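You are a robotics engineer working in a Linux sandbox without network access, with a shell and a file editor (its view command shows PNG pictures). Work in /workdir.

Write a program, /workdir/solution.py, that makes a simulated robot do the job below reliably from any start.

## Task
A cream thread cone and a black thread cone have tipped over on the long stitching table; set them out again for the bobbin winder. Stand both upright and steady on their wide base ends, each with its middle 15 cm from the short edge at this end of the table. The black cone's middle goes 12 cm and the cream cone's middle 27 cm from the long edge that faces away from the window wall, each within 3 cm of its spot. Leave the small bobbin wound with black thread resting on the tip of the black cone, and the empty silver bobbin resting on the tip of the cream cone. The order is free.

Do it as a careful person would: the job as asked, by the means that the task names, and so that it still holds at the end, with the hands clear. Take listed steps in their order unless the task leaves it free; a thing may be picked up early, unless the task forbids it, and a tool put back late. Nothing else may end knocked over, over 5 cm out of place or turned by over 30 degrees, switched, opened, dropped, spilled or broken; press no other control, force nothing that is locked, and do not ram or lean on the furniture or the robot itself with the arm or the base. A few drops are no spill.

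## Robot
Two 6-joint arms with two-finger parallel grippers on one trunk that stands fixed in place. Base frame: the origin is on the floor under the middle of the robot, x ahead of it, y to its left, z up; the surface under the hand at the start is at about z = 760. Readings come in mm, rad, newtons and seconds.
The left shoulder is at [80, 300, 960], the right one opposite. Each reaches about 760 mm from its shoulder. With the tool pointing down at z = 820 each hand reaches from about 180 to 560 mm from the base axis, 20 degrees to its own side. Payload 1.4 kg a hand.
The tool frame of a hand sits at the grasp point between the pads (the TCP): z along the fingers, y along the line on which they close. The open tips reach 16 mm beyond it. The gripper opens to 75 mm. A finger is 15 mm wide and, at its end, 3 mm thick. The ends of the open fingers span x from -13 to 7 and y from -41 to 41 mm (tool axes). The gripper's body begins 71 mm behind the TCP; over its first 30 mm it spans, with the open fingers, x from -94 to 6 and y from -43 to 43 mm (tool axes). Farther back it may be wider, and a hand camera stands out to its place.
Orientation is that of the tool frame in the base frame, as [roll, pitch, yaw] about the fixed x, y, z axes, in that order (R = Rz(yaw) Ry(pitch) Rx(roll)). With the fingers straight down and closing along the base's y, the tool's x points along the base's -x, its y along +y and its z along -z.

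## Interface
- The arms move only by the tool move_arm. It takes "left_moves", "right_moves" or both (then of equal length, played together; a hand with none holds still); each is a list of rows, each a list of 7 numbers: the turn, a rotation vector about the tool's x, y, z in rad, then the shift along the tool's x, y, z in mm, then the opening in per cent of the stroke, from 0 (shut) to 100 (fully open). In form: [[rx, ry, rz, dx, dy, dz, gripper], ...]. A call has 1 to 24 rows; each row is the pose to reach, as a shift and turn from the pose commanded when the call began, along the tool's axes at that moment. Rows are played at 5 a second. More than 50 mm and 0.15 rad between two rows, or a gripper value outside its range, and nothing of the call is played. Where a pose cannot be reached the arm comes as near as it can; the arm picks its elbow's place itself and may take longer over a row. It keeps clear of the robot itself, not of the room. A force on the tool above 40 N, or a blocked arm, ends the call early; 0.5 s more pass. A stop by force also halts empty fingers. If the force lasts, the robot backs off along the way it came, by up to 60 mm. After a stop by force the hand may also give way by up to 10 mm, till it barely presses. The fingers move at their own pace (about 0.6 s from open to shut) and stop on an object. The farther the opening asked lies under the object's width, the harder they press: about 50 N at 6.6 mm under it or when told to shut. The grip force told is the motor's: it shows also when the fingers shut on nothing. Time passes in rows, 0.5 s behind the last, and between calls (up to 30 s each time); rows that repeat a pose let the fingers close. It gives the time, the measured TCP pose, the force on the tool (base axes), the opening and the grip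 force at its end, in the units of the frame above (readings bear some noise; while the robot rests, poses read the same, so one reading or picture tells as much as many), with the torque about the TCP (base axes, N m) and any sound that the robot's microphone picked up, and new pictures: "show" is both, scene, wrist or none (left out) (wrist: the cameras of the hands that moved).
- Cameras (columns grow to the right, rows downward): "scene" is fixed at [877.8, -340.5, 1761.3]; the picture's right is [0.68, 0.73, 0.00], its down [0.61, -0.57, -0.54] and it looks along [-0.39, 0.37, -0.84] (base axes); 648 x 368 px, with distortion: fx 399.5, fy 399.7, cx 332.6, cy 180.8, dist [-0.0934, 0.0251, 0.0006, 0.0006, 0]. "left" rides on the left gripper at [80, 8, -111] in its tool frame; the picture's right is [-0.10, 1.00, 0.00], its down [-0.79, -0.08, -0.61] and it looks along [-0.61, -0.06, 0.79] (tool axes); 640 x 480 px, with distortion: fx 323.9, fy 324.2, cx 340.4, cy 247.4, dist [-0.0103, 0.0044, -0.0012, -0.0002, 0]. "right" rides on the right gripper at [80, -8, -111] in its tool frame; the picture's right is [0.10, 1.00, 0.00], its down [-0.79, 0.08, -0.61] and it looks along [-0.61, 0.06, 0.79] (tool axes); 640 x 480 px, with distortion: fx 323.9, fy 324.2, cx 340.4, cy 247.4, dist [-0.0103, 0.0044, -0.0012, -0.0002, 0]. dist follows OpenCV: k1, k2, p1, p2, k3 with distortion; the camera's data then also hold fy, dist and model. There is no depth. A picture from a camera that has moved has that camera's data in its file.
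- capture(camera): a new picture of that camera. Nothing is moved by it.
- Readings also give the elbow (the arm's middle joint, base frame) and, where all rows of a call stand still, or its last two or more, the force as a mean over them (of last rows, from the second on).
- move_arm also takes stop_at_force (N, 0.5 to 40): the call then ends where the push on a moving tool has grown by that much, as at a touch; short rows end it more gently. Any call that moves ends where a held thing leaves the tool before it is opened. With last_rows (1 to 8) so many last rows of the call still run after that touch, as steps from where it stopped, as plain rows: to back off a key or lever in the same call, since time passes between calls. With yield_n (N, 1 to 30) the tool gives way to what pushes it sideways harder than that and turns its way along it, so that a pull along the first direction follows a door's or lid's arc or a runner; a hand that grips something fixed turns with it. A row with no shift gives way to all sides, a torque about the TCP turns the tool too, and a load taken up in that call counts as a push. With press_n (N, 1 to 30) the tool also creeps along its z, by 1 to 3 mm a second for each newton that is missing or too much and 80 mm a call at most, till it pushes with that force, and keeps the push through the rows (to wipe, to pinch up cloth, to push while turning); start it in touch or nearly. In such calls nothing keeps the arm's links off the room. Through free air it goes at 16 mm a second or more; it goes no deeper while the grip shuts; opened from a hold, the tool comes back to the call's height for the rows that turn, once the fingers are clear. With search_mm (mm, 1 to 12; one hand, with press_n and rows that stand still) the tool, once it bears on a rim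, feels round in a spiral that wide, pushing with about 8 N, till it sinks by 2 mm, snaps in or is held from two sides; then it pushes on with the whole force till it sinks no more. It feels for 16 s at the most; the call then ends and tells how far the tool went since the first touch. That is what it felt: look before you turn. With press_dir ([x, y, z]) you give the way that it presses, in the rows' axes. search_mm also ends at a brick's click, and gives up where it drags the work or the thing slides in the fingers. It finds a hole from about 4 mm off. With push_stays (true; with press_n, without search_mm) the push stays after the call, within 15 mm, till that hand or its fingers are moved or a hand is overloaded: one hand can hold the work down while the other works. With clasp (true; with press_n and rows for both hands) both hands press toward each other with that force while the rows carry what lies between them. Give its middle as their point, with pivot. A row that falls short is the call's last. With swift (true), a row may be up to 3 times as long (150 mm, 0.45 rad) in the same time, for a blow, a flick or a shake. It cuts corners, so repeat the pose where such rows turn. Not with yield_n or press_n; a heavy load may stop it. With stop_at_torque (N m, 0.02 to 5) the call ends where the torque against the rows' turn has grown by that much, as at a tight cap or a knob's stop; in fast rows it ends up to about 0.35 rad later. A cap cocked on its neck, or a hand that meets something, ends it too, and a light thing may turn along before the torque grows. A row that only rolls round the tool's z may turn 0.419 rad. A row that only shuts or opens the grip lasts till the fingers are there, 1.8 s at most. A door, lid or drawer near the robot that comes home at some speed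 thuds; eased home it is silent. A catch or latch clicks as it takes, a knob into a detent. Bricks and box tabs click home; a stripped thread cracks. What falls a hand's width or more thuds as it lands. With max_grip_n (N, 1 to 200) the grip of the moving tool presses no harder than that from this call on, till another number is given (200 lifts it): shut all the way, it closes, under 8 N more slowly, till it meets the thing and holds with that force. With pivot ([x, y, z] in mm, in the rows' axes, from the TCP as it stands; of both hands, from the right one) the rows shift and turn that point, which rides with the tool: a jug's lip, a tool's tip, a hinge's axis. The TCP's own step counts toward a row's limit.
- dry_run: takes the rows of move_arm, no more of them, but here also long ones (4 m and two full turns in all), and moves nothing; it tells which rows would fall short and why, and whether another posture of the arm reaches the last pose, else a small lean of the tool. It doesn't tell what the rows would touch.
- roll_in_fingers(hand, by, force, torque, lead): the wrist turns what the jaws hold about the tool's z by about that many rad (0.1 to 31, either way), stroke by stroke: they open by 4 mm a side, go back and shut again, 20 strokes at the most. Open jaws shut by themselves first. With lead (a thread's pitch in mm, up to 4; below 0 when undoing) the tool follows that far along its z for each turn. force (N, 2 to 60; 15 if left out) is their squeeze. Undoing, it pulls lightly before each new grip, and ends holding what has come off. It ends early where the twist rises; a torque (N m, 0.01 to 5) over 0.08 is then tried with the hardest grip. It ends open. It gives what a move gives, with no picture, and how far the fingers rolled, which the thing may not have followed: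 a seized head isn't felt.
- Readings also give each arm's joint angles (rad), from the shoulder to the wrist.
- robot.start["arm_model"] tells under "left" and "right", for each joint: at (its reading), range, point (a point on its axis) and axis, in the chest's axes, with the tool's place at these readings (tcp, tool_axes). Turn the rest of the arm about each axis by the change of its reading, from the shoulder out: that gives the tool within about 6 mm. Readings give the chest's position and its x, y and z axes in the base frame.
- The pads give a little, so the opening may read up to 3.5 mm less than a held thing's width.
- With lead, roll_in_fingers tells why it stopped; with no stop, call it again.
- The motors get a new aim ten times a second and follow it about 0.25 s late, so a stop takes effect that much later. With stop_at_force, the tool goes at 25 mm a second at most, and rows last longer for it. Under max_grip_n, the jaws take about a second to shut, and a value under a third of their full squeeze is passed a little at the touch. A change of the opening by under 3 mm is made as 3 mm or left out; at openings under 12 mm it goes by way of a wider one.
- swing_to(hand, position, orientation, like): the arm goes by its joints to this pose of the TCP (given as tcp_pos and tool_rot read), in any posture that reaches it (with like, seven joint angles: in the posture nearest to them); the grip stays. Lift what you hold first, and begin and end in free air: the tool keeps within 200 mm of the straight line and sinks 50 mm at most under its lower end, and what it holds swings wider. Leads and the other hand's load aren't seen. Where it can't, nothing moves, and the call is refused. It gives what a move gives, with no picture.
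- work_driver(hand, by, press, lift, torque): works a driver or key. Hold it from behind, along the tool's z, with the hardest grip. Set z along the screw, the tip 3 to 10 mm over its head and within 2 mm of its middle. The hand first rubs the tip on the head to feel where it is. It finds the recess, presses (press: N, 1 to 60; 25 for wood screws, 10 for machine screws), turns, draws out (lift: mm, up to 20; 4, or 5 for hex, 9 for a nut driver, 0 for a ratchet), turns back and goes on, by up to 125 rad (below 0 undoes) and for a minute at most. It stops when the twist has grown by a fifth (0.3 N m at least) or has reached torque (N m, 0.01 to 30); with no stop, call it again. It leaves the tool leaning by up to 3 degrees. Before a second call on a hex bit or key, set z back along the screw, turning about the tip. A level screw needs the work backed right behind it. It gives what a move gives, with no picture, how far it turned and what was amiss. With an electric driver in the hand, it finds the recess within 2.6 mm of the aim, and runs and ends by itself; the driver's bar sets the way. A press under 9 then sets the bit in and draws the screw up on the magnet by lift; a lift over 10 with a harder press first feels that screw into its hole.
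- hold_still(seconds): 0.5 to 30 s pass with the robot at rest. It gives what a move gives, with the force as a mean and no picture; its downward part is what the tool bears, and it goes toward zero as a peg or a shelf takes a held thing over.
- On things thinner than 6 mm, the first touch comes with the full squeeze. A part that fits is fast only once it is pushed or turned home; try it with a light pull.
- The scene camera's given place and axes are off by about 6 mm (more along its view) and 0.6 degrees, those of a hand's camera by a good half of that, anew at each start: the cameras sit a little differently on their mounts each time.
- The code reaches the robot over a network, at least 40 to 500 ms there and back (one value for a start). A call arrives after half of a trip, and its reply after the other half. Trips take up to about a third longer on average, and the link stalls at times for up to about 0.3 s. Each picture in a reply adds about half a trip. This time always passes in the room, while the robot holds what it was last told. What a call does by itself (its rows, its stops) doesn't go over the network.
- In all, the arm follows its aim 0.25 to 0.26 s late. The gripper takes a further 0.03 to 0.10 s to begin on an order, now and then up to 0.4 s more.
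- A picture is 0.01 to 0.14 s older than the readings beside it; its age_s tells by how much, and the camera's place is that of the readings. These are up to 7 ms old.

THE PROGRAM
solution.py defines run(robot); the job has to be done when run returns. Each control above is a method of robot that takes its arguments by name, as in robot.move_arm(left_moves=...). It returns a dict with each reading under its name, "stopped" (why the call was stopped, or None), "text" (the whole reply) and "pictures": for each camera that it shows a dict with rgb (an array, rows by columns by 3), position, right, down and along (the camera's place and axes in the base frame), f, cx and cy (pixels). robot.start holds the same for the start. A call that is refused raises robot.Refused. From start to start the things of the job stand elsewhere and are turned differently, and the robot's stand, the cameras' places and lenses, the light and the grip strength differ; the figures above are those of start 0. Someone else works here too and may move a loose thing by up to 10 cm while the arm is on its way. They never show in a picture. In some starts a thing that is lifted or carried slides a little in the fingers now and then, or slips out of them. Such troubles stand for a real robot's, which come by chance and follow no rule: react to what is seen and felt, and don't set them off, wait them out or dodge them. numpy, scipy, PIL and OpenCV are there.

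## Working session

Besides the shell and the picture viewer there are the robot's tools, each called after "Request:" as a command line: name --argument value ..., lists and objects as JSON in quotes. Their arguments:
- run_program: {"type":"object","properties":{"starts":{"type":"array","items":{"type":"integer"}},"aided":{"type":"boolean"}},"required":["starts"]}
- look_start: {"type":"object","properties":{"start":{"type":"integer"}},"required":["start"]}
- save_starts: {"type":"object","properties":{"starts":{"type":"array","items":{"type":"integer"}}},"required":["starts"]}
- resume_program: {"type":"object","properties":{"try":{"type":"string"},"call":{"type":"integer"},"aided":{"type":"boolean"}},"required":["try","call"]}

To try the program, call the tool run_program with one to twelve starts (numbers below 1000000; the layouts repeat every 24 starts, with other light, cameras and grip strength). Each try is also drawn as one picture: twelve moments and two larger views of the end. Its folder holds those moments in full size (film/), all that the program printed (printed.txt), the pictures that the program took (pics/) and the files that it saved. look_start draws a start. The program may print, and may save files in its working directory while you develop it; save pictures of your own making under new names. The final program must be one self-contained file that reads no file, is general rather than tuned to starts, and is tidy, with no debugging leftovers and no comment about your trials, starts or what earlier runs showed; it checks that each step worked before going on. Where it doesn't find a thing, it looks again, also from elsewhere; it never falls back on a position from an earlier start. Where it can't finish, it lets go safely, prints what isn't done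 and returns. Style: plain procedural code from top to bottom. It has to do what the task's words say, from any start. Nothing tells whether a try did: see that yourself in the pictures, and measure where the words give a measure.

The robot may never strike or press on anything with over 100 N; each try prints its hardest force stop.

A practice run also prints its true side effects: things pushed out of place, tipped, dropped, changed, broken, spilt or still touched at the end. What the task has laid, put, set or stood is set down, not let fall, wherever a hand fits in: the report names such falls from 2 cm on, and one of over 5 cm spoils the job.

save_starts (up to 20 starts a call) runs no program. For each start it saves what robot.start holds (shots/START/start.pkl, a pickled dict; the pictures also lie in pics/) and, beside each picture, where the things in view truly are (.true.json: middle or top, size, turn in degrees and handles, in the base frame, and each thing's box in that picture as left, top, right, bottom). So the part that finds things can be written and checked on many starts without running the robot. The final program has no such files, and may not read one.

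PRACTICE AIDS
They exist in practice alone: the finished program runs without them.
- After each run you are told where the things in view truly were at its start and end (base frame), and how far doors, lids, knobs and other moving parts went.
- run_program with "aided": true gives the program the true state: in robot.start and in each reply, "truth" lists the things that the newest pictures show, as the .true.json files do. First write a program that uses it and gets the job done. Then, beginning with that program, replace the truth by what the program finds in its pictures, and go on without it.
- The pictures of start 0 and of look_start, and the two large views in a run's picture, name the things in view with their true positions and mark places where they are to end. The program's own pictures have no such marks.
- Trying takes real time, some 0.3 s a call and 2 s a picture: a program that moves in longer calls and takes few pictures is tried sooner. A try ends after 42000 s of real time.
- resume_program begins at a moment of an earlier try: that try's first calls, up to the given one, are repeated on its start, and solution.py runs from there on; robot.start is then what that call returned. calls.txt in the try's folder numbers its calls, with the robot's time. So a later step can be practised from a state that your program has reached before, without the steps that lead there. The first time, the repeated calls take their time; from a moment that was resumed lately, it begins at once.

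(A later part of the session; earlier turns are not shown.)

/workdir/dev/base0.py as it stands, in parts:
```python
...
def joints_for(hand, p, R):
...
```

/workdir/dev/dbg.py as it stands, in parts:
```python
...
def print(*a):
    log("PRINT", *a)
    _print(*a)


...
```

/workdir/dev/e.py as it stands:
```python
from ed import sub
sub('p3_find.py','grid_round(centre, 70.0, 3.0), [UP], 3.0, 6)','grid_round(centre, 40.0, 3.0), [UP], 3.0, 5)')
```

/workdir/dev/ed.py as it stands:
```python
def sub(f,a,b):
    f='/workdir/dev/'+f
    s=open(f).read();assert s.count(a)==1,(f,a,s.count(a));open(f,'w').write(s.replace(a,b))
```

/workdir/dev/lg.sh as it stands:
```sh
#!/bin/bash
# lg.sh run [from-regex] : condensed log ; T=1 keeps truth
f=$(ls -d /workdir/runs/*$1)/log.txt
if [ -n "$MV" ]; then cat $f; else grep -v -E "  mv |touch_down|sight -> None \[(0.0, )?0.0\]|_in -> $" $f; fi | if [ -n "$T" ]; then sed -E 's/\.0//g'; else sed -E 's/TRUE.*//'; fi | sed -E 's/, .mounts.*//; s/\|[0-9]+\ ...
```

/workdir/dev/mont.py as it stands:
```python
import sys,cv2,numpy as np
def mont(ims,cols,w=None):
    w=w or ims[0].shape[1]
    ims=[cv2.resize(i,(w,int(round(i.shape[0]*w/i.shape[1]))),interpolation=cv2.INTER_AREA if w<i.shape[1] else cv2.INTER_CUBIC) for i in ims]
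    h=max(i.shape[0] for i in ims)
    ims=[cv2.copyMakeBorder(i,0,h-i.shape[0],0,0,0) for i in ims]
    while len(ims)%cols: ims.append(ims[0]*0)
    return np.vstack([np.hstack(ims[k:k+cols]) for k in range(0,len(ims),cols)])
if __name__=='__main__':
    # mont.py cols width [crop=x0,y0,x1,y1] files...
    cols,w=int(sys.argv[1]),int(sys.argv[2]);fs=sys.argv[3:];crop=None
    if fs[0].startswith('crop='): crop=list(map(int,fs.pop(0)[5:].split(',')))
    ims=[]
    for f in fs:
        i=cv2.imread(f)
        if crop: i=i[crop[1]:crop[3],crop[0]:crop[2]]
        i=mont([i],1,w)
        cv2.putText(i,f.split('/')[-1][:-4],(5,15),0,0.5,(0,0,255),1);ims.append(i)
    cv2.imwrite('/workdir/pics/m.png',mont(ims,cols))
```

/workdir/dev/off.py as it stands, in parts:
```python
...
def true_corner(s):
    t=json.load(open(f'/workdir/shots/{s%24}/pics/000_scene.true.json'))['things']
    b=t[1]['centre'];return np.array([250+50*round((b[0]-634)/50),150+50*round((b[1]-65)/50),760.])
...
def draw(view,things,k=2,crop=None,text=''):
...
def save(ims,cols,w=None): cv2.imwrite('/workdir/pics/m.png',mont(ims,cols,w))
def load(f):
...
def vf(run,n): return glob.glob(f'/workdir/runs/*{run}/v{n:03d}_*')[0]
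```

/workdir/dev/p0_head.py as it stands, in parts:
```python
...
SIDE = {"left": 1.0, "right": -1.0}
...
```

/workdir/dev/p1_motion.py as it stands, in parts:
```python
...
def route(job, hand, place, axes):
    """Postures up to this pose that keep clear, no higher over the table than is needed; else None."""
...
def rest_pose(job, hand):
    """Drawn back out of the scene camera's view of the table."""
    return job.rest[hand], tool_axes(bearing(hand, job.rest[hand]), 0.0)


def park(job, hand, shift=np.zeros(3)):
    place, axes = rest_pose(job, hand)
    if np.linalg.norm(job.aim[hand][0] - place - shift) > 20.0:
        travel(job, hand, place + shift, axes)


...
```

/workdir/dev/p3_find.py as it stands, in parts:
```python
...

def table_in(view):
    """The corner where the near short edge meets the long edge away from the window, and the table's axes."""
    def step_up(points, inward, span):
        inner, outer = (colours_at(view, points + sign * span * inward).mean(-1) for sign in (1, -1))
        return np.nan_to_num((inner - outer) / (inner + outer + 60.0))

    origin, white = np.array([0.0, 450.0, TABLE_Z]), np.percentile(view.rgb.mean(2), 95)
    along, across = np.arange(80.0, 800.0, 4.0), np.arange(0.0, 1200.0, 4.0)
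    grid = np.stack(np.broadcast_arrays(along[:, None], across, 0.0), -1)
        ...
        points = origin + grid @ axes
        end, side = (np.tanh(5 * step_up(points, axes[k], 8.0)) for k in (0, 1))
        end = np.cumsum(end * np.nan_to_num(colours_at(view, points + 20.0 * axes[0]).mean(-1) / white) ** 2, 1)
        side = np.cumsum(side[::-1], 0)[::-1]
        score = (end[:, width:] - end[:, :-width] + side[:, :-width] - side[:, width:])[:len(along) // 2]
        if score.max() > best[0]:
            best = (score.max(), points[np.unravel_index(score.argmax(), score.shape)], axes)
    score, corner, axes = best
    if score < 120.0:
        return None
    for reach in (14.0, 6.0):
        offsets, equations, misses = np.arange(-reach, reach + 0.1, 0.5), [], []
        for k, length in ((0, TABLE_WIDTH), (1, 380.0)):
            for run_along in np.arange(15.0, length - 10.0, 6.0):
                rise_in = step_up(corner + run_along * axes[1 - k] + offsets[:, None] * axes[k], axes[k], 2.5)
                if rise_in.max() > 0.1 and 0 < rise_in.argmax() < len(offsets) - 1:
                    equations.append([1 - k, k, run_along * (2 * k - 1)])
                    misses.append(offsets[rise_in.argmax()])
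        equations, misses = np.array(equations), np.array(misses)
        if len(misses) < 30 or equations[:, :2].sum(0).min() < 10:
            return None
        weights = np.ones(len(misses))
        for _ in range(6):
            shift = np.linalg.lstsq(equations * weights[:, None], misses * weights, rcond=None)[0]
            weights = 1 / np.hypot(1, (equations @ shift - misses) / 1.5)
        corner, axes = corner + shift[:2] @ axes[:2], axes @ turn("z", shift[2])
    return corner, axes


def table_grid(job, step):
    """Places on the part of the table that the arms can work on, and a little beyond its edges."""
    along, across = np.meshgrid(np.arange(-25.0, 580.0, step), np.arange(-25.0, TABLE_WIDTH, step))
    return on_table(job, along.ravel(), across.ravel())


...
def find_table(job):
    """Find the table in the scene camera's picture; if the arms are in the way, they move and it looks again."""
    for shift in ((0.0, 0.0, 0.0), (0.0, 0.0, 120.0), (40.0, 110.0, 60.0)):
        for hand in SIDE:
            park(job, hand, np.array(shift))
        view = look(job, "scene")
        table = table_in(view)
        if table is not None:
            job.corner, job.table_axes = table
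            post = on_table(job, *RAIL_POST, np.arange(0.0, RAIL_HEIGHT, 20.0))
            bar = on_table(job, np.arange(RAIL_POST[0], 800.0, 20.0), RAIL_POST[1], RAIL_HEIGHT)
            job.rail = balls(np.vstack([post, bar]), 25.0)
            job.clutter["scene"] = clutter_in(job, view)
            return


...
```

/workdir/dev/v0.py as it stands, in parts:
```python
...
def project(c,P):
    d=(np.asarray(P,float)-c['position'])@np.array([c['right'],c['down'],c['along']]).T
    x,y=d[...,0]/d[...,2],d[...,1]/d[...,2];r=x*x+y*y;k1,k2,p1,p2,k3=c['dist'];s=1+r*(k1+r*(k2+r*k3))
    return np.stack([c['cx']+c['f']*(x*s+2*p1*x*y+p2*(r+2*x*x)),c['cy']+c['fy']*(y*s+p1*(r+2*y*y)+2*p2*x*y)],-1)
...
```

```bash
cd /workdir/dev; MV=1 T=1 W=260 ./lg.sh 020_start148 2>/dev/null | head -30; ls ../runs/020_start148; cat ../runs/020_start148/calls.txt
```

```text
[3]       mv left 9 at [249.3 299.4 940.2] defl [ 2.8  0.4 -0. ] F [1.9, 0.7, 1.8] q2 2.11 op 75.1 0.1 
[6]       mv right 9 at [ 249.6 -299.1  940.5] defl [ 3.1 -0.5  0.3] F [3.3, -0.1, 1.2] q2 2.11 op 75.1 0.1 
[6]   LOOK 0 scene find_table [] TRUE thread [633, -50, 787] 96; thread [634, 65, 787] 96; empty  [629, -115, 766] 0; bobbin [607, 28, 765] 0
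[6] table_in -> None
[6] PRINT Setback: there is no clear way for the left arm.
[6] recover === 
[6] PRINT Not done: the table is not to be seen, so nothing was moved.
[6] END set() {'black': 0, 'cream': 0, 'wound': 0, 'empty': 0}
calls.txt
film
film.png
log.txt
pics
printed.txt
solution.py
v000_scene_find_table.pkl
1 3.0 s move_arm
2 6.1 s move_arm
3 6.2 s capture
```

View /workdir/runs/020_start148/film.png

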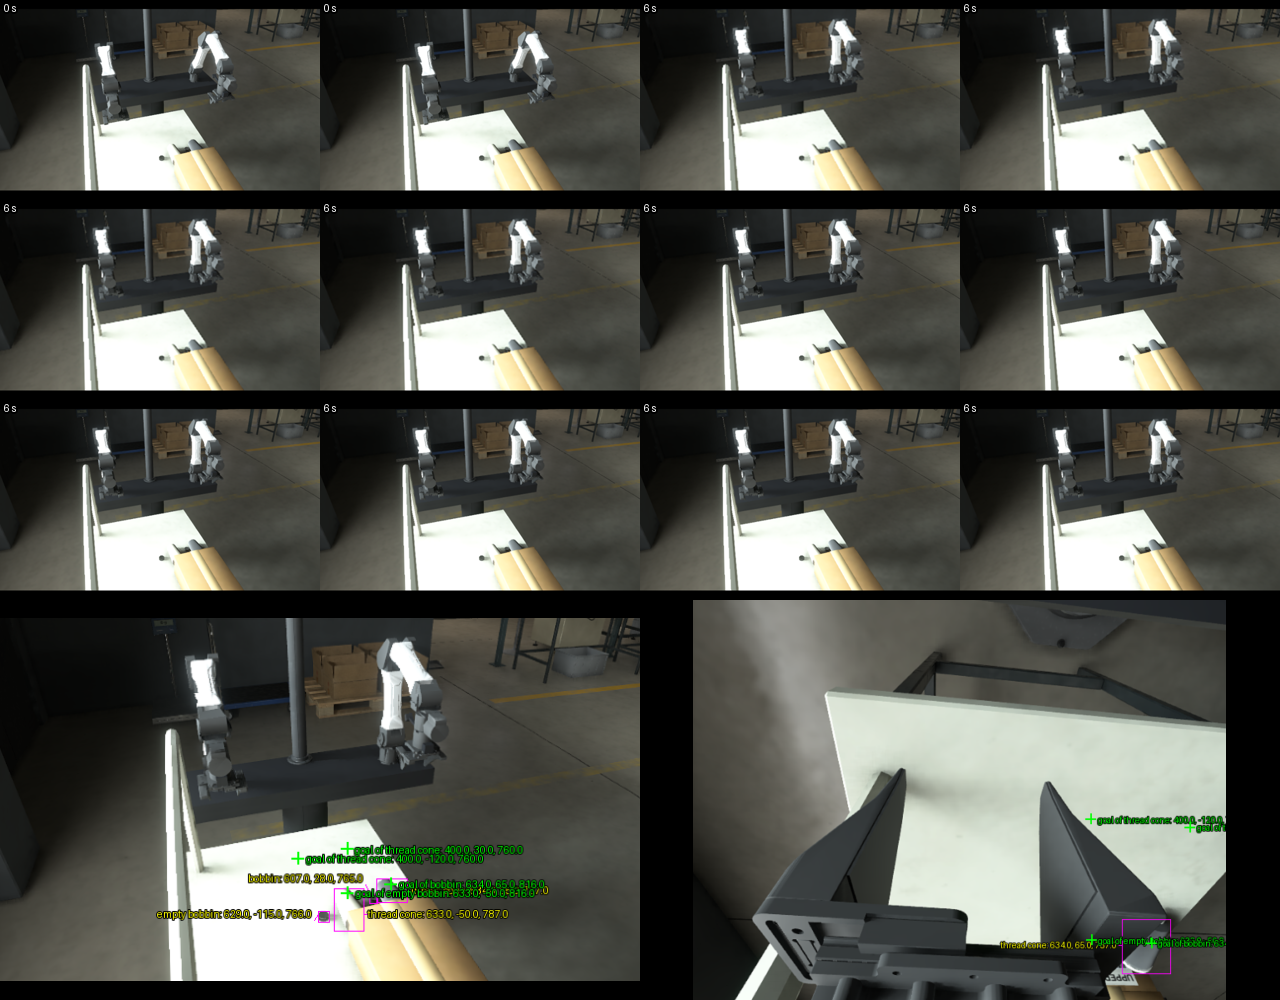

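```bash
cd /workdir/dev; export OMP_NUM_THREADS=1 OPENBLAS_NUM_THREADS=1; cat > t67.py <<'EOF'
from off import *
import off,inspect
src=open('p3_find.py').read()
s=src[src.index('def table_in'):src.index('def table_grid')]
s=s.replace("    if score < 120.0:","    print('score',score,corner,np.degrees(axes[0,1]))\n    if score < 120.0:").replace("        if len(misses) < 30","        print('   ',len(misses),equations[:,:2].sum(0))\n        if len(misses) < 30")
exec(s)
job,v,T=load(vf('020_start148',0))
print(v.position,v.axes.round(2).tolist(),v.focal)
print(table_in(v))
im=draw(v,[],2)
c=true_corner(148)
for p in [c+[a,0,0] for a in range(0,700,50)]+[c-[0,a,0] for a in range(0,601,50)]: cv2.circle(im,tuple((project(v,p)*2).astype(int).tolist()),2,(0,0,255),-1)
save([im],1)
for f in sorted(glob.glob('/workdir/runs/0*/v000_scene_find_table.pkl')):
    job,v,T=load(f);print(f.split('/')[-2],v.position.round(),end=' ');r=table_in(v)
EOF
python3 t67.py | paste - - - | cut -c1-200
```

```text
[1431.2 -344.  1619.7] [[0.29, 0.96, 0.0], [0.5, -0.15, -0.85], [-0.81, 0.25, -0.53]] [470.5 470.7]	score 262.02104560753486 [272. 166. 760.] 0.0	    89 [89.  0.]
None	009_start13 [ 890. -302. 1709.] score 267.9117888053408 [252. 150. 760.] 0.0	    146 [90. 56.]
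    145 [90. 55.]	010_start13 [ 890. -302. 1709.] score 268.05417519929273 [252. 150. 760.] 0.0	    146 [90. 56.]
    145 [90. 55.]	011_start48 [ 605.  579. 1678.] score 337.94667667300325 [260. 130. 760.] 0.0	    152 [94. 58.]
    147 [89. 58.]	011_start49 [ 974.  216. 1756.] score 261.02153827444863 [268. 210. 760.] 0.0	    152 [96. 56.]
    152 [96. 56.]	011_start50 [1265.  573. 1755.] score 365.4967046692035 [248.4 155.4 760. ] -1.4998286585732536	    156 [96. 60.]
    156 [96. 60.]	011_start52 [1004. -415. 1524.] score 274.4218310545941 [240.  148.2 760. ] 1.4998286585732536	    144 [85. 59.]
    144 [86. 58.]	012_start53 [ 816. -383. 1800.] score 297.43061235769653 [252. 142. 760.] 0.0	    142 [88. 54.]
    142 [88. 54.]	012_start54 [ 940. -468. 1565.] score 235.5780734865838 [264. 102. 760.] 0.0	    141 [86. 55.]
    140 [86. 54.]	012_start55 [ 796.  522. 1617.] score 328.73273908797415 [260.1 144.7 760. ] 1.4998286585732536	    154 [96. 58.]
    153 [96. 57.]	012_start56 [ 905. -263. 1706.] score 263.7155280138427 [240. 202. 760.] 0.0	    146 [91. 55.]
    145 [91. 54.]	012_start57 [ 716. -609. 1575.] score 158.5449357973583 [248. 150. 760.] 0.0	    130 [71. 59.]
    128 [70. 58.]	012_start58 [ 905. -411. 1642.] score 218.74028345623685 [300. 202. 760.] 0.0	    138 [81. 57.]
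    138 [81. 57.]	012_start59 [ 826.  468. 1659.] score 347.1431942426062 [240. 106. 760.] 0.0	    156 [96. 60.]
    156 [96. 60.]	012_start60 [1152.  736. 1670.] score 337.63641532028646 [256. 154. 760.] 0.0	    153 [96. 57.]
    153 [96. 57.]	012_start61 [ 896. -485. 1583.] score 265.004443420769 [231.8 156.  760. ] 1.4998286585732536	    139 [80. 59.]
    140 [81. 59.]	012_start62 [1019. -114. 1650.] score 261.70126730421646 [272. 198. 760.] 0.0	    148 [93. 55.]
    146 [92. 54.]	013_start63 [ 982. -318. 1687.] score 296.52869721033665 [240. 170. 760.] 0.0	    146 [90. 56.]
    146 [90. 56.]	013_start64 [ 198.  465. 1740.] score 219.6655287698385 [252.  78. 760.] 0.0	    110 [64. 46.]
    110 [65. 45.]	013_start65 [1091.  -51. 1586.] score 304.27641260852295 [240.1 143.6 760. ] -1.4998286585732536	    154 [96. 58.]
    155 [96. 59.]	013_start66 [ 949.  591. 1524.] score 351.8981166207201 [256. 150. 760.] 0.0	    154 [96. 58.]
    154 [96. 58.]	013_start67 [ 847.  395. 1748.] score 345.4854673378037 [236.  94. 760.] 0.0	    155 [96. 59.]
    155 [96. 59.]	013_start68 [ 1241. -1003.  2046.] score 297.3544588820636 [236. 146. 760.] 0.0	    137 [83. 54.]
    134 [81. 53.]	013_start69 [1159. -101. 1500.] score 338.41524247727665 [257.7 207.2 760. ] -1.4998286585732536	    152 [93. 59.]
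    153 [93. 60.]	013_start70 [1225.  640. 1712.] score 348.77361812968036 [264. 106. 760.] 0.0	    153 [96. 57.]
    153 [96. 57.]	013_start71 [ 997.  210. 1616.] score 329.5326103927035 [192. 190. 760.] 0.0	    156 [96. 60.]
    156 [96. 60.]	013_start75 [1199.  519. 1825.] score 307.5298372483359 [252. 150. 760.] 0.0	    155 [96. 59.]
    152 [96. 56.]	014_start100 [ 999. -252. 1633.] score 271.081408072841 [256. 154. 760.] 0.0	    149 [92. 57.]
    147 [91. 56.]	014_start101 [ 820.  432. 1772.] score 350.88916722675503 [248. 154. 760.] 0.0	    152 [96. 56.]
    152 [96. 56.]	014_start105 [1058. -106. 1617.] score 312.88393664017855 [244.2 147.5 760. ] -1.4998286585732536	    152 [95. 57.]
    152 [95. 57.]	014_start106 [1158.  310. 1492.] score 348.64156939267036 [304. 202. 760.] 0.0	    156 [96. 60.]
    152 [96. 56.]	014_start96 [1159.   38. 1562.] score 319.59496736380953 [256. 158. 760.] 0.0	    153 [96. 57.]
    152 [95. 57.]	014_start97 [ 992. -241. 1718.] score 319.8821442902925 [253.4 195.3 760. ] -1.4998286585732536	    146 [91. 55.]
    147 [91. 56.]	014_start98 [ 773.  427. 1743.] score 359.02786235690917 [252. 134. 760.] 0.0	    156 [96. 60.]
    156 [96. 60.]	014_start99 [1071. -394. 1468.] score 262.5613106062379 [256. 158. 760.] 0.0	    138 [84. 54.]
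    137 [84. 53.]	015_start105 [1058. -106. 1617.] score 312.6048483227565 [244.2 147.5 760. ] -1.4998286585732536	    152 [95. 57.]
    152 [95. 57.]	016_start105 [1058. -106. 1617.] score 313.4514282909208 [244.2 147.5 760. ] -1.4998286585732536	    152 [95. 57.]
    152 [95. 57.]	016_start98 [ 773.  427. 1743.] score 359.26194908801244 [248. 134. 760.] 0.0	    156 [96. 60.]
    156 [96. 60.]	017_start100 [ 999. -252. 1633.] score 271.1201098413751 [256. 154. 760.] 0.0	    148 [92. 56.]
    147 [91. 56.]	017_start106 [1158.  310. 1492.] score 348.6217961900944 [304. 202. 760.] 0.0	    156 [96. 60.]
    152 [96. 56.]	017_start107 [1097.  352. 1472.] score 305.2441497534266 [272. 122. 760.] 0.0	    145 [96. 49.]
    138 [96. 42.]	017_start129 [ 695.  613. 1582.] score 331.21221932914426 [252. 154. 760.] 0.0	    152 [96. 56.]
    151 [96. 55.]	018_start120 [ 948.  162. 1754.] score 273.1529686813021 [256. 154. 760.] 0.0	    151 [96. 55.]
    150 [96. 54.]	018_start121 [1148.   60. 1611.] score 343.66751601811393 [260. 210. 760.] 0.0	    152 [95. 57.]
    152 [94. 58.]	018_start123 [ 928. -412. 1619.] score 265.19055803015283 [232.1 144.  760. ] 1.4998286585732536	    143 [86. 57.]
    141 [86. 55.]	018_start125 [ 104.  470. 1777.] score 211.70922675562036 [259.9 152.7 760. ] 1.4998286585732536	    92 [78. 14.]
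    91 [78. 13.]	018_start126 [ 524.  662. 1595.] score 301.3373284315628 [232.  94. 760.] 0.0	    124 [73. 51.]
    124 [72. 52.]	018_start127 [ 922.  -18. 1747.] score 291.11780353354163 [268. 146. 760.] 0.0	    156 [96. 60.]
    156 [96. 60.]	018_start128 [1132.    6. 1542.] score 302.27799086655426 [235.  184.1 760. ] 1.4998286585732536	    152 [94. 58.]
    152 [94. 58.]	018_start132 [ 994. -666. 1876.] score 261.4324417979994 [244. 134. 760.] 0.0	    139 [85. 54.]
    138 [84. 54.]	019_start133 [1106. -171. 1550.] score 304.9672182007882 [248.  139.4 760. ] -1.4998286585732536	    151 [95. 56.]
    149 [93. 56.]	019_start134 [ 741.  615. 1600.] score 358.11586694968787 [238.8 192.2 760. ] 1.4998286585732536	    156 [96. 60.]
    155 [96. 59.]	019_start135 [1025. -303. 1645.] score 243.09864844743768 [268. 162. 760.] 0.0	    145 [91. 54.]
    146 [91. 55.]	019_start136 [ 224.  474. 1742.] score 223.96661819629935 [244.  98. 760.] 0.0	    117 [79. 38.]
    116 [79. 37.]	019_start137 [ 721. -513. 1665.] score 177.91782714523902 [248.3 136.4 760. ] 1.4998286585732536	    132 [74. 58.]
    131 [74. 57.]	019_start138 [1221.  748. 1703.] score 358.75427896782037 [228. 158. 760.] 0.0	    155 [96. 59.]
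    154 [96. 58.]	019_start139 [1129. -229. 1617.] score 290.1189176336599 [247.1 107.4 760. ] -1.4998286585732536	    147 [92. 55.]
    149 [92. 57.]	019_start140 [ 874.  451. 1640.] score 350.4138914555631 [252. 162. 760.] 0.0	    153 [96. 57.]
    153 [96. 57.]	020_start141 [ 972. -365. 1615.] score 258.26454689711323 [248. 206. 760.] 0.0	    142 [87. 55.]
    142 [87. 55.]	020_start142 [1008. -191. 1708.] score 297.0516134938358 [252.  98. 760.] 0.0	    151 [94. 57.]
    150 [93. 57.]	020_start143 [ 843.  242. 1739.] score 303.0523631951727 [212. 206. 760.] 0.0	    155 [96. 59.]
    151 [91. 60.]	020_start144 [ 949. -148. 1772.] score 283.3247808606912 [240. 126. 760.] 0.0	    148 [94. 54.]
    148 [94. 54.]	020_start145 [ 972. -170. 1758.] score 322.5561933169814 [232. 190. 760.] 0.0	    153 [93. 60.]
    152 [93. 59.]	020_start146 [ 810. -607. 1588.] score 221.89951071762565 [244. 158. 760.] 0.0	    138 [81. 57.]
    137 [80. 57.]	020_start147 [1150.  -40. 1520.] score 330.40451887089534 [252. 134. 760.] 0.0	    153 [94. 59.]
    153 [94. 59.]	020_start148 [1431. -344. 1620.] score 262.02104560753486 [272. 166. 760.] 0.0	    89 [89.  0.]
020_start149 [1076. -292. 1645.] score 329.7987836185756 [248. 142. 760.] 0.0	    145 [90. 55.]	    145 [90. 55.]
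020_start153 [ 932. -555. 1457.] score 238.11084253637048 [256.5 159.2 760. ] -1.4998286585732536	    136 [76. 60.]	    134 [76. 58.]
020_start154 [ 848.  477. 1684.] score 328.7844110067899 [300. 186. 760.] 0.0	    154 [96. 58.]	    153 [96. 57.]
020_start161 [ 973.  493. 1488.] score 318.1986399963548 [256. 134. 760.] 0.0	    152 [96. 56.]	    152 [96. 56.]
```

View /workdir/pics/m.png

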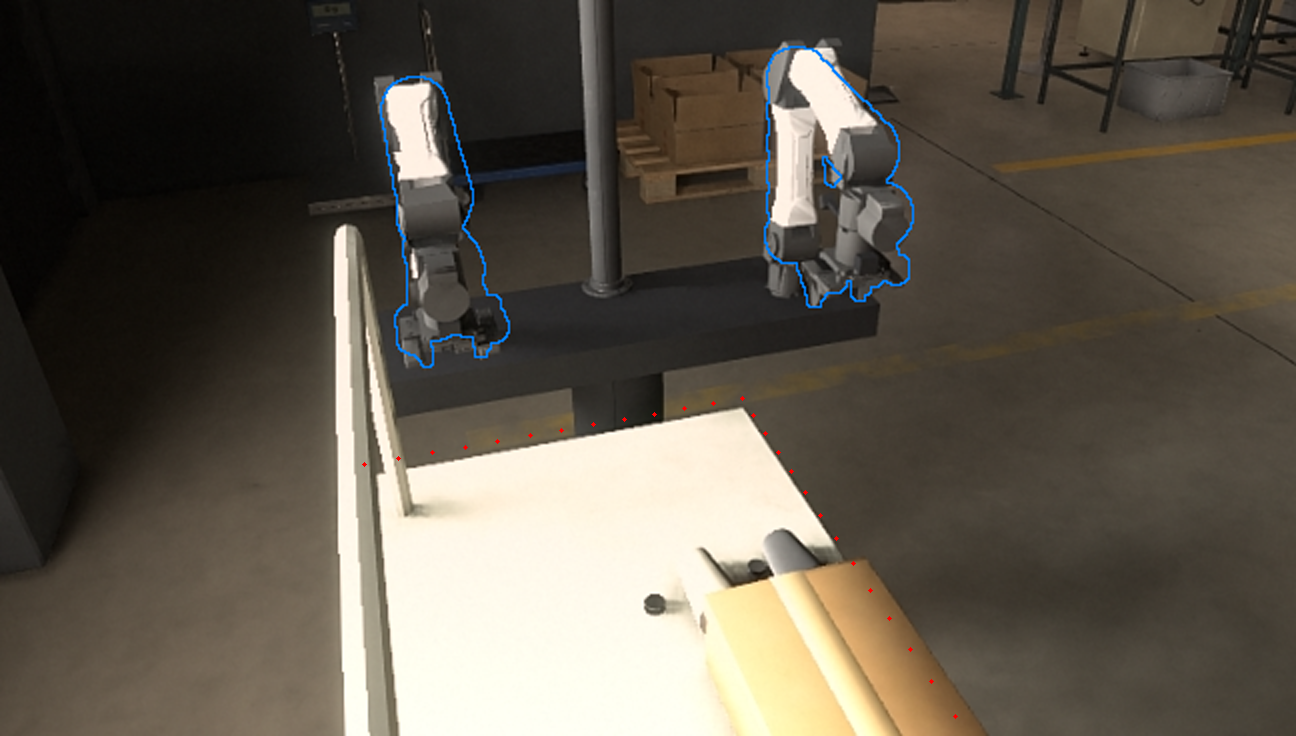

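```bash
cd /workdir/dev; export OMP_NUM_THREADS=1 OPENBLAS_NUM_THREADS=1; cat > t68.py <<'EOF'
from off import *
old=table_in
src=open('p3_find.py').read()
s=src[src.index('def table_in'):src.index('def table_grid')].replace("(14.0, 6.0)","(32.0, 12.0, 6.0)")
exec(s)
for f in sorted(glob.glob('/workdir/runs/0*/v000_scene_find_table.pkl')):
    job,v,T=load(f);a,b=old(v),table_in(v)
    if a is None or b is None or np.abs(a[0]-b[0]).max()>1 or abs(a[1][0,1]-b[1][0,1])>.003: print(f,a,b)
job,v,T=load(vf('020_start148',0))
for h in SIDE:
  for sh in ((0,110,0),(0,-110,0),(0,0,60),(40,110,60),(0,0,120),(30,130,0)):
    p,a=rest_pose(job,h);print(h,sh,route(job,h,p+sh,a) is not None,joints_for(h,p+sh,a).round(2).tolist())
EOF
python3 t68.py; W=200 ./lg.sh 020_start141 'attend_to === wound' 2>/dev/null | head -10;  T=1 W=250 ./lg.sh 020_start141 2>/dev/null | grep -n -E "attend_to|PRINT|plan_grasp|name_by" | head -70
```

```text
/workdir/runs/017_start107/v000_scene_find_table.pkl (array([271.4, 116.7, 760. ]), array([[ 1.,  0.,  0.],
       [ 0., -1.,  0.],
       [ 0.,  0.,  1.]])) (array([272.1, 104. , 760. ]), array([[ 1.,  0.,  0.],
       [ 0., -1.,  0.],
       [ 0.,  0.,  1.]]))
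/workdir/runs/020_start148/v000_scene_find_table.pkl None (array([270.5, 140.6, 760. ]), array([[ 1.,  0.,  0.],
       [ 0., -1.,  0.],
       [ 0.,  0.,  1.]]))
left (0, 110, 0) True [0.44, -0.04, 2.02, 1.16, 0.0, 0.44]
left (0, -110, 0) True [-0.44, -0.04, 2.02, 1.16, -0.0, -0.44]
left (0, 0, 60) True [-0.0, -0.14, 1.88, 1.41, 0.0, 0.0]
left (40, 110, 60) True [0.38, 0.09, 1.65, 1.4, 0.0, 0.38]
left (0, 0, 120) False [-0.0, -0.1, 1.6, 1.64, 0.0, 0.0]
left (30, 130, 0) True [0.46, 0.1, 1.88, 1.16, 0.0, 0.46]
right (0, 110, 0) True [0.44, -0.04, 2.02, 1.16, 0.0, 0.44]
right (0, -110, 0) True [-0.43, -0.04, 2.02, 1.16, -0.0, -0.44]
right (0, 0, 60) True [0.01, -0.14, 1.88, 1.41, 0.0, 0.0]
right (40, 110, 60) True [0.39, 0.09, 1.65, 1.4, 0.0, 0.38]
right (0, 0, 120) False [0.01, -0.1, 1.6, 1.64, 0.0, 0.0]
right (30, 130, 0) True [0.46, 0.1, 1.88, 1.16, 0.0, 0.46]
[201] attend_to === wound
[201] pick_up === wound ['tip', 'aside']
[201] plan_grasp -> wound ['tip', 'aside'] right cost -1.71 [ 539.9 -227.2  773.4] head -24 lean 30 op 48.0 room 23
[206]   LOOK 31 right hover_over [12] 
[206] bobbins_in -> (0.77 [ 551.4 -238.6  759.7] ax [ -1   3 100])
[206] take_in -> (['wound'], 'clutter', 27
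[206] plan_grasp -> wound ['tip', 'aside'] right cost -1.71 [ 547.6 -235.9  769.7] head -36 lean 30 op 48.0 room 22
[212]   LOOK 32 right hover_over [1] 
[212] sight -> (0.64 [ 547.  -234.7  760.8] ax [ -4   8 100]) moved [-4.4  3.9  1.2]
[215]   LOOK 33 right reach_round [2] 
13:[27] attend_to === black
15:[27] plan_grasp -> wound ['aside'] right cost -2.22 [314.9  55.5 759.9] head 36 lean 15 op 48 room 27
19:[36] plan_grasp -> wound ['aside'] right cost -2.38 [321.8  65.4 772.5] head 24 lean 15 op 48 room 26
29:[64] name_by_feel -> ('wound', 22.4, 'wound')
38:[82] plan_grasp -> black ['spot'] left cost -3.11 [620.2 104.5 773.5] head 2 lean 45 op 75 room 12
42:[92] plan_grasp -> black ['spot'] left cost -3.59 [620.3 105.8 799.8] head 1 lean 45 op 75 room 38
70:[147] attend_to === cream
72:[147] plan_grasp -> cream ['spot'] right cost -3.41 [621.2 -11.1 797.5] head 1 lean 45 op 75 room 36
76:[153] plan_grasp -> cream ['spot'] right cost -3.65 [616.4  -3.  795.7] head 2 lean 45 op 75 room 34
98:[201] attend_to === wound
100:[201] plan_grasp -> wound ['tip', 'aside'] right cost -1.71 [ 539.9 -227.2  773.4] head -24 lean 30 op 48 room 23
104:[206] plan_grasp -> wound ['tip', 'aside'] right cost -1.71 [ 547.6 -235.9  769.7] head -36 lean 30 op 48 room 22
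114:[232] name_by_feel -> ('wound', 22.4, 'wound')
137:[256] attend_to === empty
139:[256] plan_grasp -> empty ['tip', 'aside'] right cost -0.77 [ 372.5 -277.3  797.6] head -84 lean 38 op 48 room 12
143:[264] plan_grasp -> empty ['tip', 'aside'] right cost -0.54 [ 361.3 -278.3  790.9] head -12 lean 30 op 38 room 6
146:[272] PRINT Setback: the empty bobbin is not where it was.
148:[276] attend_to === empty
156:[279] plan_grasp -> empty ['tip', 'aside'] right cost -0.74 [ 312.9 -305.8  789.9] head -60 lean 38 op 48 room 9
160:[284] plan_grasp -> empty ['tip', 'aside'] right cost -0.76 [ 315.5 -304.   783.9] head -60 lean 38 op 48 room 11
167:[298] PRINT Setback: the empty bobbin is not where it was.
169:[303] attend_to === empty
177:[306] plan_grasp -> empty ['tip', 'aside'] right cost -1.36 [ 311.4 -305.4  786.2] head -60 lean 45 op 48 room 20
181:[310] plan_grasp -> empty ['tip', 'aside'] right cost -1.44 [ 314.5 -301.5  784.9] head -60 lean 45 op 48 room 23
188:[324] PRINT Setback: the empty bobbin is not where it was.
190:[328] attend_to === empty
198:[332] plan_grasp -> empty ['tip', 'aside'] right cost -16 [ 312.  -306.2  785.6] head -60 lean 45 op 48 room 19
202:[337] plan_grasp -> empty ['tip', 'aside'] right cost 0.26 [ 317.  -306.2  784.4] head -60 lean 30 op 48 room -6
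217:[394] PRINT Setback: the fingers do not get round the empty bobbin.
219:[398] attend_to === empty
221:[398] plan_grasp -> empty ['tip', 'aside'] right cost 0.23 [ 315.  -304.9  776.1] head -60 lean 30 op 48 room -4
225:[402] plan_grasp -> empty ['tip', 'aside'] right cost 0.40 [ 317.3 -303.2  785.9] head -60 lean 30 op 48 room -4
240:[458] PRINT Setback: the fingers do not get round the empty bobbin.
242:[462] attend_to === empty
244:[462] plan_grasp -> empty ['tip', 'aside'] right cost -0.30 [ 315.  -304.8  776.1] head -60 lean 30 op 48 room -4
248:[465] plan_grasp -> empty ['tip', 'aside'] right cost -0.10 [ 317.9 -302.8  786.2] head -60 lean 30 op 48 room -5
263:[521] PRINT Setback: the fingers do not get round the empty bobbin.
265:[525] attend_to === empty
267:[525] plan_grasp -> empty ['tip', 'aside'] right cost 02 [ 315.2 -305.2  776. ] head -60 lean 30 op 48 room -4
271:[528] plan_grasp -> empty ['tip', 'aside'] right cost 0.25 [ 318.2 -303.8  785.2] head -60 lean 30 op 48 room -5
278:[541] PRINT Setback: the empty bobbin is not where it was.
280:[545] attend_to === empty
288:[548] plan_grasp -> empty ['tip', 'aside'] right cost 0.61 [ 314.  -308.   785.8] head -60 lean 30 op 48 room -7
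292:[553] plan_grasp -> empty ['tip', 'aside'] right cost 0.43 [ 316.8 -304.8  785.6] head -60 lean 30 op 48 room -5
307:[609] PRINT Setback: the fingers do not get round the empty bobbin.
323:[640] PRINT Not done: the empty bobbin is not in its place.
```

```bash
cd /workdir/dev; export OMP_NUM_THREADS=1 OPENBLAS_NUM_THREADS=1; cat > e.py <<'EOF'
from ed import sub
sub('p3_find.py','for reach in (14.0, 6.0):','for reach in (32.0, 12.0, 6.0):')
sub('p3_find.py','''    for shift in ((0.0, 0.0, 0.0), (0.0, 0.0, 120.0), (40.0, 110.0, 60.0)):
        for hand in SIDE:
            park(job, hand, np.array(shift))
''','''    for shifts in ((0.0, 0.0), (110.0, 110.0), (-110.0, 110.0)):
        for hand, shift in zip(SIDE, shifts):
            park(job, hand, np.array([0.0, shift, 0.0]))
''')
EOF
python3 e.py; MV=1 W=210 ./lg.sh 020_start141 '^.256' 2>/dev/null | head -130
```

```text
[256]       mv right 1 at [400.   73.2 952.1] defl [0.2 0.2 4.6] F [-3.6, -6.1, -1.3] q2 0.94 op 48.3 0.0 
[256] check_bobbin === wound right
[256]   LOOK 41 right check_bobbin [15] 
[256] sight -> (0.50 [409.2  70.6 828.7] ax [ -5   3 100]) moved [ 2.6 -1.1  0.3]
[256] bobbin_on_tip -> (0.63 [406.8  70.4 897. ] ax [ -6   4 100]) off [ 1.3 -2.2  0.1]
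[256] attend_to === empty
[256] pick_up === empty ['tip', 'aside']
[256] plan_grasp -> empty ['tip', 'aside'] right cost -0.77 [ 372.5 -277.3  797.6] head -84 lean 38 op 48.0 room 12
[264]       mv right 19 at [ 355.3 -220.5  898.3] defl [-0.5  0.7  1.4] F [-3.1, -1.5, -0.5] q2 1.91 op 74.9 0.1 
[264]   LOOK 42 right hover_over [2] 
[264] sight -> None [0.0]
[264] sight -> None [0.0, 0.0]
[264] bobbins_in -> (0.56 [ 365.9 -279.2  780.9] ax [  0   4 100])
[264] take_in -> (['empty'], 'clutter', 0
[264] plan_grasp -> empty ['tip', 'aside'] right cost -0.54 [ 361.3 -278.3  790.9] head -12 lean 30 op 38.0 room 6
[272]       mv right 16 at [ 355.3 -276.3  835.8] defl [ 1.8  0.9 -0.1] F [2.9, 0.7, -0.8] q2 2.48 op 38.0 0.0 
[272]   LOOK 43 right hover_over [18] 
[272] sight -> None [(0.02)]
[272] PRINT Setback: the empty bobbin is not where it was.
[272] recover === 
[276]       mv right 1 at [ 355.7 -275.9  896.3] defl [-2.   0.1 -5. ] F [-0.6, -0.1, -5.3] q2 2.33 op 38.0 0.2 
[276] attend_to === empty
[276] hunt === empty
[279]       mv right 8 at [ 292.8 -236.7  932.3] defl [-0.2 -1.2 -2.8] F [-0.8, -1.0, -2.5] q2 2.30 op 74.9 0.0 
[279]   LOOK 44 right hunt [9] 
[279] sight -> (0.47 [402.2 -88.6 815. ] ax [ -6   4 100]) moved [ 5.4 -6.3 -4.1]
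[279] sight -> None [(0.46), (0.1), 0.0]
[279] bobbins_in -> (0.49 [ 315.9 -311.   780.6] ax [ -1   2 100])
[279] take_in -> (['empty'], 'clutter', 9
[279] pick_up === empty ['tip', 'aside']
[279] plan_grasp -> empty ['tip', 'aside'] right cost -0.74 [ 312.9 -305.8  789.9] head -60 lean 38 op 48.0 room 9
[284]       mv right 8 at [ 279.8 -252.   898.1] defl [1.9 3.  2.2] F [-1.4, -2.9, 0.4] q2 2.32 op 74.9 0.0 
[284]   LOOK 45 right hover_over [11] 
[284] sight -> None [0.0]
[284] sight -> None [0.0, 0.0]
[284] bobbins_in -> (0.56 [ 318.5 -309.2  774.6] ax [  1   0 100])
[284] take_in -> (['empty'], 'clutter', 1
[284] plan_grasp -> empty ['tip', 'aside'] right cost -0.76 [ 315.5 -304.   783.9] head -60 lean 38 op 48.0 room 11
[291]       mv right 7 at [ 309.  -296.3  825.1] defl [1.6 3.5 1.9] F [-0.8, 1.6, 1.5] q2 2.52 op 47.9 0.1 
[291]   LOOK 46 right hover_over [1] 
[291] sight -> (0.55 [ 312.5 -303.6  773.8] ax [  3   4 100]) moved [-6.   5.6 -0.9]
[294]       mv right 1 at [ 305.5 -295.2  800.9] defl [1.7 1.1 2. ] F [2.5, -0.1, 0.4] q2 2.58 op 47.9 0.0 
[294]   LOOK 47 right reach_round [10] 
[294] sight -> (0.36 [ 312.2 -299.3  773. ] ax [  3   5 100]) moved [-0.3  4.2 -0.8]
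[294] touch_down === right
[297]       mv right 1 at [ 306.4 -294.   779.6] defl [1.4 1.7 3.7] F [-1.5, -1.0, 5.5] q2 2.60 op 47.9 0.4 
[298]       mv right 1 at [ 306.6 -294.5  779.3] defl [-1.3  1.8  8.1] F [-5.7, 0.2, 15.7] q2 2.60 op 48.3 0.3 
[298]   LOOK 48 right reach_round [8] 
[298] sight -> None [(0.21), (0.17), (0.16)]
[298] PRINT Setback: the empty bobbin is not where it was.
[298] recover === 
[303]       mv right 1 at [ 308.7 -293.9  840.7] defl [-1.3 -0.4 -2.9] F [0.4, -1.0, -2.6] q2 2.49 op 47.9 0.0 
[303] attend_to === empty
[303] hunt === empty
[306]       mv right 8 at [ 234.7 -254.1  931.9] defl [ 0.6 -2.3 -2. ] F [-0.2, -2.9, -2.8] q2 2.44 op 74.9 0.1 
[306]   LOOK 49 right hunt [1] 
[306] sight -> (0.44 [397.3 -88.3 815.1] ax [ -3   5 100]) moved [ 0.5 -5.9 -4. ]
[306] sight -> None [(0.44), (0.44), 0.0]
[306] bobbins_in -> (0.52 [ 314.9 -311.5  777.7] ax [ -3   2 100])
[306] take_in -> (['empty'], 'clutter', 10
[306] pick_up === empty ['tip', 'aside']
[306] plan_grasp -> empty ['tip', 'aside'] right cost -1.36 [ 311.4 -305.4  786.2] head -60 lean 45 op 48.0 room 20
[310]       mv right 7 at [ 280.8 -250.8  899.4] defl [-2.8  0.  -1. ] F [0.2, 0.2, -0.2] q2 2.31 op 74.9 0.0 
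[310]   LOOK 50 right hover_over [10] 
[310] sight -> None [0.0]
[310] sight -> None [0.0, 0.0]
[310] bobbins_in -> (0.56 [ 318.1 -307.7  776.4] ax [  1   1 100])
[310] take_in -> (['empty'], 'clutter', 1
[310] plan_grasp -> empty ['tip', 'aside'] right cost -1.44 [ 314.5 -301.5  784.9] head -60 lean 45 op 48.0 room 23
[316]       mv right 7 at [ 307.2 -293.3  825.3] defl [1.2 3.2 1.9] F [-1.4, -0.8, 1.4] q2 2.54 op 48.3 0.0 
[316]   LOOK 51 right hover_over [18] 
[316] sight -> (0.34 [ 312.3 -301.4  774.8] ax [  3   3 100]) moved [-5.7  6.3 -1.6]
[319]       mv right 1 at [ 303.7 -292.5  800.8] defl [0.7 0.5 1.8] F [1.0, -1.0, 0.9] q2 2.59 op 48.3 0.0 
[319]   LOOK 52 right reach_round [14] 
[319] sight -> (0.37 [ 316.8 -303.6  768.9] ax [  6   0 100]) moved [ 4.5 -2.2 -5.9]
[319] touch_down === right
[323]       mv right 1 at [ 308.8 -296.1  779.6] defl [0.4 4.  8.9] F [-5.7, 4.5, 13.9] q2 2.61 op 48.3 0.2 
[324]       mv right 1 at [ 309.6 -295.4  779.1] defl [-4.4  2.7 12.6] F [-9.9, 6.6, 21.5] q2 2.60 op 48.3 1.0 
[324]   LOOK 53 right reach_round [1] 
[324] sight -> None [(0.2), (0.26), (0.26)]
[324] PRINT Setback: the empty bobbin is not where it was.
[324] recover === 
[328]       mv right 1 at [ 312.  -295.2  840.2] defl [-1.  -1.1 -3.1] F [0.2, 0.0, -2.0] q2 2.51 op 48.3 0.2 
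[328] attend_to === empty
[328] hunt === empty
[332]       mv right 8 at [ 236.5 -255.9  932.1] defl [-0.3 -1.  -1.9] F [-0.2, -2.1, -2.4] q2 2.44 op 74.9 0.0 
[332]   LOOK 54 right hunt [21] 
[332] sight -> (0.42 [397.5 -88.8 815. ] ax [ -3   5 100]) moved [ 0.7 -6.4 -4.1]
[332] sight -> None [(0.42), (0.39), 0.0]
[332] bobbins_in -> (0.45 [ 315.5 -312.3  777.1] ax [ -2   2 100])
[332] take_in -> (['empty'], 'clutter', 10
[332] pick_up === empty ['tip', 'aside']
[332] plan_grasp -> empty ['tip', 'aside'] right cost -1.06 [ 312.  -306.2  785.6] head -60 lean 45 op 48.0 room 19
[337]       mv right 8 at [ 280.  -250.5  899.6] defl [-3.9  0.9 -0.8] F [-2.2, -1.7, -0.6] q2 2.31 op 74.9 0.0 
[337]   LOOK 55 right hover_over [13] 
[337] sight -> None [0.0]
[337] sight -> None [0.0, 0.0]
[337] bobbins_in -> (0.55 [ 319.3 -310.3  774.3] ax [  1   1 100])
[337] take_in -> (['empty'], 'clutter', 2
[337] plan_grasp -> empty ['tip', 'aside'] right cost 0.26 [ 317.  -306.2  784.4] head -60 lean 30 op 48.0 room -6
[342]       mv right 7 at [ 310.8 -294.6  827.2] defl [1.5 6.2 3.4] F [-5.0, 5.4, 2.8] q2 2.48 op 47.9 0.5 
[342]   LOOK 56 right hover_over [11] 
[342] sight -> (0.62 [ 312.2 -304.6  773.9] ax [  3   4 100]) moved [-7.1  5.6 -0.4]
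[346]       mv right 1 at [ 307.  -296.3  802.7] defl [2.7 4.1 2.7] F [-0.5, 1.4, 2.5] q2 2.54 op 47.9 0.1 
[346]   LOOK 57 right reach_round [1] 
[346] sight -> (0.58 [ 312.2 -302.8  772.6] ax [  3   6 100]) moved [ 0.   1.8 -1.3]
[346] touch_down === right
[349]       mv right 1 at [ 305.6 -297.6  778.7] defl [0.5 4.3 2.7] F [-3.4, 2.3, 4.4] q2 2.57 op 47.9 0.0 
[350]       mv right 1 at [ 305.9 -297.5  778.3] defl [-2.9  2.2  7.1] F [-8.0, 2.8, 13.1] q2 2.57 op 47.9 0.0 
[351]       mv right 1 at [ 306.1 -297.5  777.8] defl [ 1.   3.2 13.9] F [-5.7, 3.2, 22.7] q2 2.56 op 48.3 0.6 
[351]   LOOK 58 right reach_round [2] 
[351] sight -> (0.39 [ 312.3 -301.2  770.5] ax [  1   8 100]) moved [ 0.1  1.7 -2.2]
[355]       mv right 1 at [ 303.9 -295.1  792. ] defl [-13.3   5.3  -8.2] F [-1.7, 4.4, -4.7] q2 2.53 op 47.9 0.0 
[356]       mv right 1 at [ 303.8 -296.2  793.3] defl [-14.9   8.4  -8.8] F [0.2, 6.7, -3.1] q2 2.54 op 47.9 0.1 
[357]       mv right 1 at [ 304.  -296.2  793.2] defl [-15.1   8.3  -6.9] F [0.7, 5.5, -2.4] q2 2.54 op 47.9 0.1 
[358]       mv right 1 at [ 304.  -296.3  793.2] defl [-17.    7.8  -8.1] F [-2.8, 5.8, -2.8] q2 2.54 op 47.9 0.1 
[359]       mv right 1 at [ 303.9 -296.1  793.6] defl [-19.1   7.7  -8.8] F [-2.7, 5.9, -4.6] q2 2.54 op 47.9 0.2 
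[359] touch_down === right
[361]       mv right 1 at [ 308.2 -294.6  778.1] defl [-1.6 12.2  8.3] F [-7.3, 8.3, 16.7] q2 2.56 op 47.9 0.0 
[362]       mv right 1 at [ 308.2 -294.6  777.7] defl [-1.5 12.2 13.8] F [-9.1, 9.0, 26.2] q2 2.56 op 47.9 0.0 
[362]   LOOK 59 right reach_round [7] 
[362] sight -> (0.42 [ 312.8 -303.3  769.8] ax [  2   7 100]) moved [-4.2  4.5  3.4]
[366]       mv right 1 at [ 302.5 -295.9  791.7] defl [-15.4   8.1  -8.7] F [-0.9, 4.2, -4.9] q2 2.54 op 47.9 0.0 
[366]       mv right 1 at [ 302.3 -296.1  792.7] defl [-21.8   9.3 -10.9] F [-3.7, 5.5, -5.5] q2 2.54 op 47.9 0.1 
[368]       mv right 1 at [ 302.2 -296.1  792.5] defl [-22.2   9.1  -9.9] F [-3.0, 4.3, -1.1] q2 2.54 op 47.9 0.1 
[368]       mv right 1 at [ 302.3 -296.   792.6] defl [-22.6   9.1 -10. ] F [-4.8, 4.4, -3.6] q2 2.54 op 47.9 0.0 
[369]       mv right 1 at [ 302.3 -296.   792.6] defl [-21.7   9.3  -9.6] F [-3.7, 4.5, -2.6] q2 2.54 op 47.9 0.1 
[369] touch_down === right
[372]       mv right 1 at [ 307.2 -295.9  777.5] defl [-2.6 12.4  8.1] F [-7.2, 10.3, 16.0] q2 2.56 op 47.9 0.0 
[373]       mv right 1 at [ 307.3 -295.9  777.2] defl [-2.8 12.2 13.7] F [-9.9, 9.2, 24.6] q2 2.56 op 47.9 0.0 
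```

```bash
cd /workdir/dev; export OMP_NUM_THREADS=1 OPENBLAS_NUM_THREADS=1; cat sv.py; python3 sv.py 020_start141 3 520 42 43 46 48 51 53 56 58 59; grep -E "EXTRA" ../runs/020_start141/log.txt | cut -c1-260 | head -20; T=1 W=250 ./lg.sh 020_start141 '^.264' 2>/dev/null | grep -E "LOOK (42|43|48|53|58|59)"
```

```text
from off import *
# sv.py run cols width n1 n2 ... ; draws beliefs
ims=[]
for n in sys.argv[4:]:
    run,n=(n.split(':') if ':' in n else (sys.argv[1],n))
    f=vf(run,int(n));job,v,T=load(f)
    th=list(job.things.values())+[placed(l,*read_pose(job,h)) for h,l in job.load.items() if l]
    th=[t for t in th if (t.centre-v.position)@v.axes[2]>40] if not os.environ.get('RAW') else []
    ims.append(draw(v,th,1,None,f.split('start')[-1][:-4]))
save(ims,int(sys.argv[2]),int(sys.argv[3]))
[264]   LOOK 42 right hover_over [2] TRUE thread [404, -84, 822] 0; thread [403, 73, 822] 0; empty  [366, -282, 766] 0; bobbin [404, 70, 890] 0; thread [685, -240, 822] 0
[272]   LOOK 43 right hover_over [18] TRUE thread [404, -84, 822] 0; thread [403, 73, 822] 0; empty  [319, -306, 766] 0; bobbin [404, 70, 890] 0; thread [685, -240, 822] 0
[298]   LOOK 48 right reach_round [8] TRUE thread [404, -84, 822] 0; thread [403, 73, 822] 0; empty  [319, -306, 766] 0; bobbin [404, 70, 890] 0; thread [685, -240, 822] 0
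[324]   LOOK 53 right reach_round [1] TRUE thread [404, -84, 822] 0; thread [403, 73, 822] 0; empty  [319, -306, 766] 0; bobbin [404, 70, 890] 0; thread [685, -240, 822] 0
[351]   LOOK 58 right reach_round [2] TRUE thread [404, -84, 822] 0; thread [403, 73, 822] 0; empty  [319, -306, 766] 0; bobbin [404, 70, 890] 0; thread [685, -240, 822] 0
[362]   LOOK 59 right reach_round [7] TRUE thread [404, -84, 822] 0; thread [403, 73, 822] 0; empty  [319, -306, 766] 0; bobbin [404, 70, 890] 0; thread [685, -240, 822] 0
```

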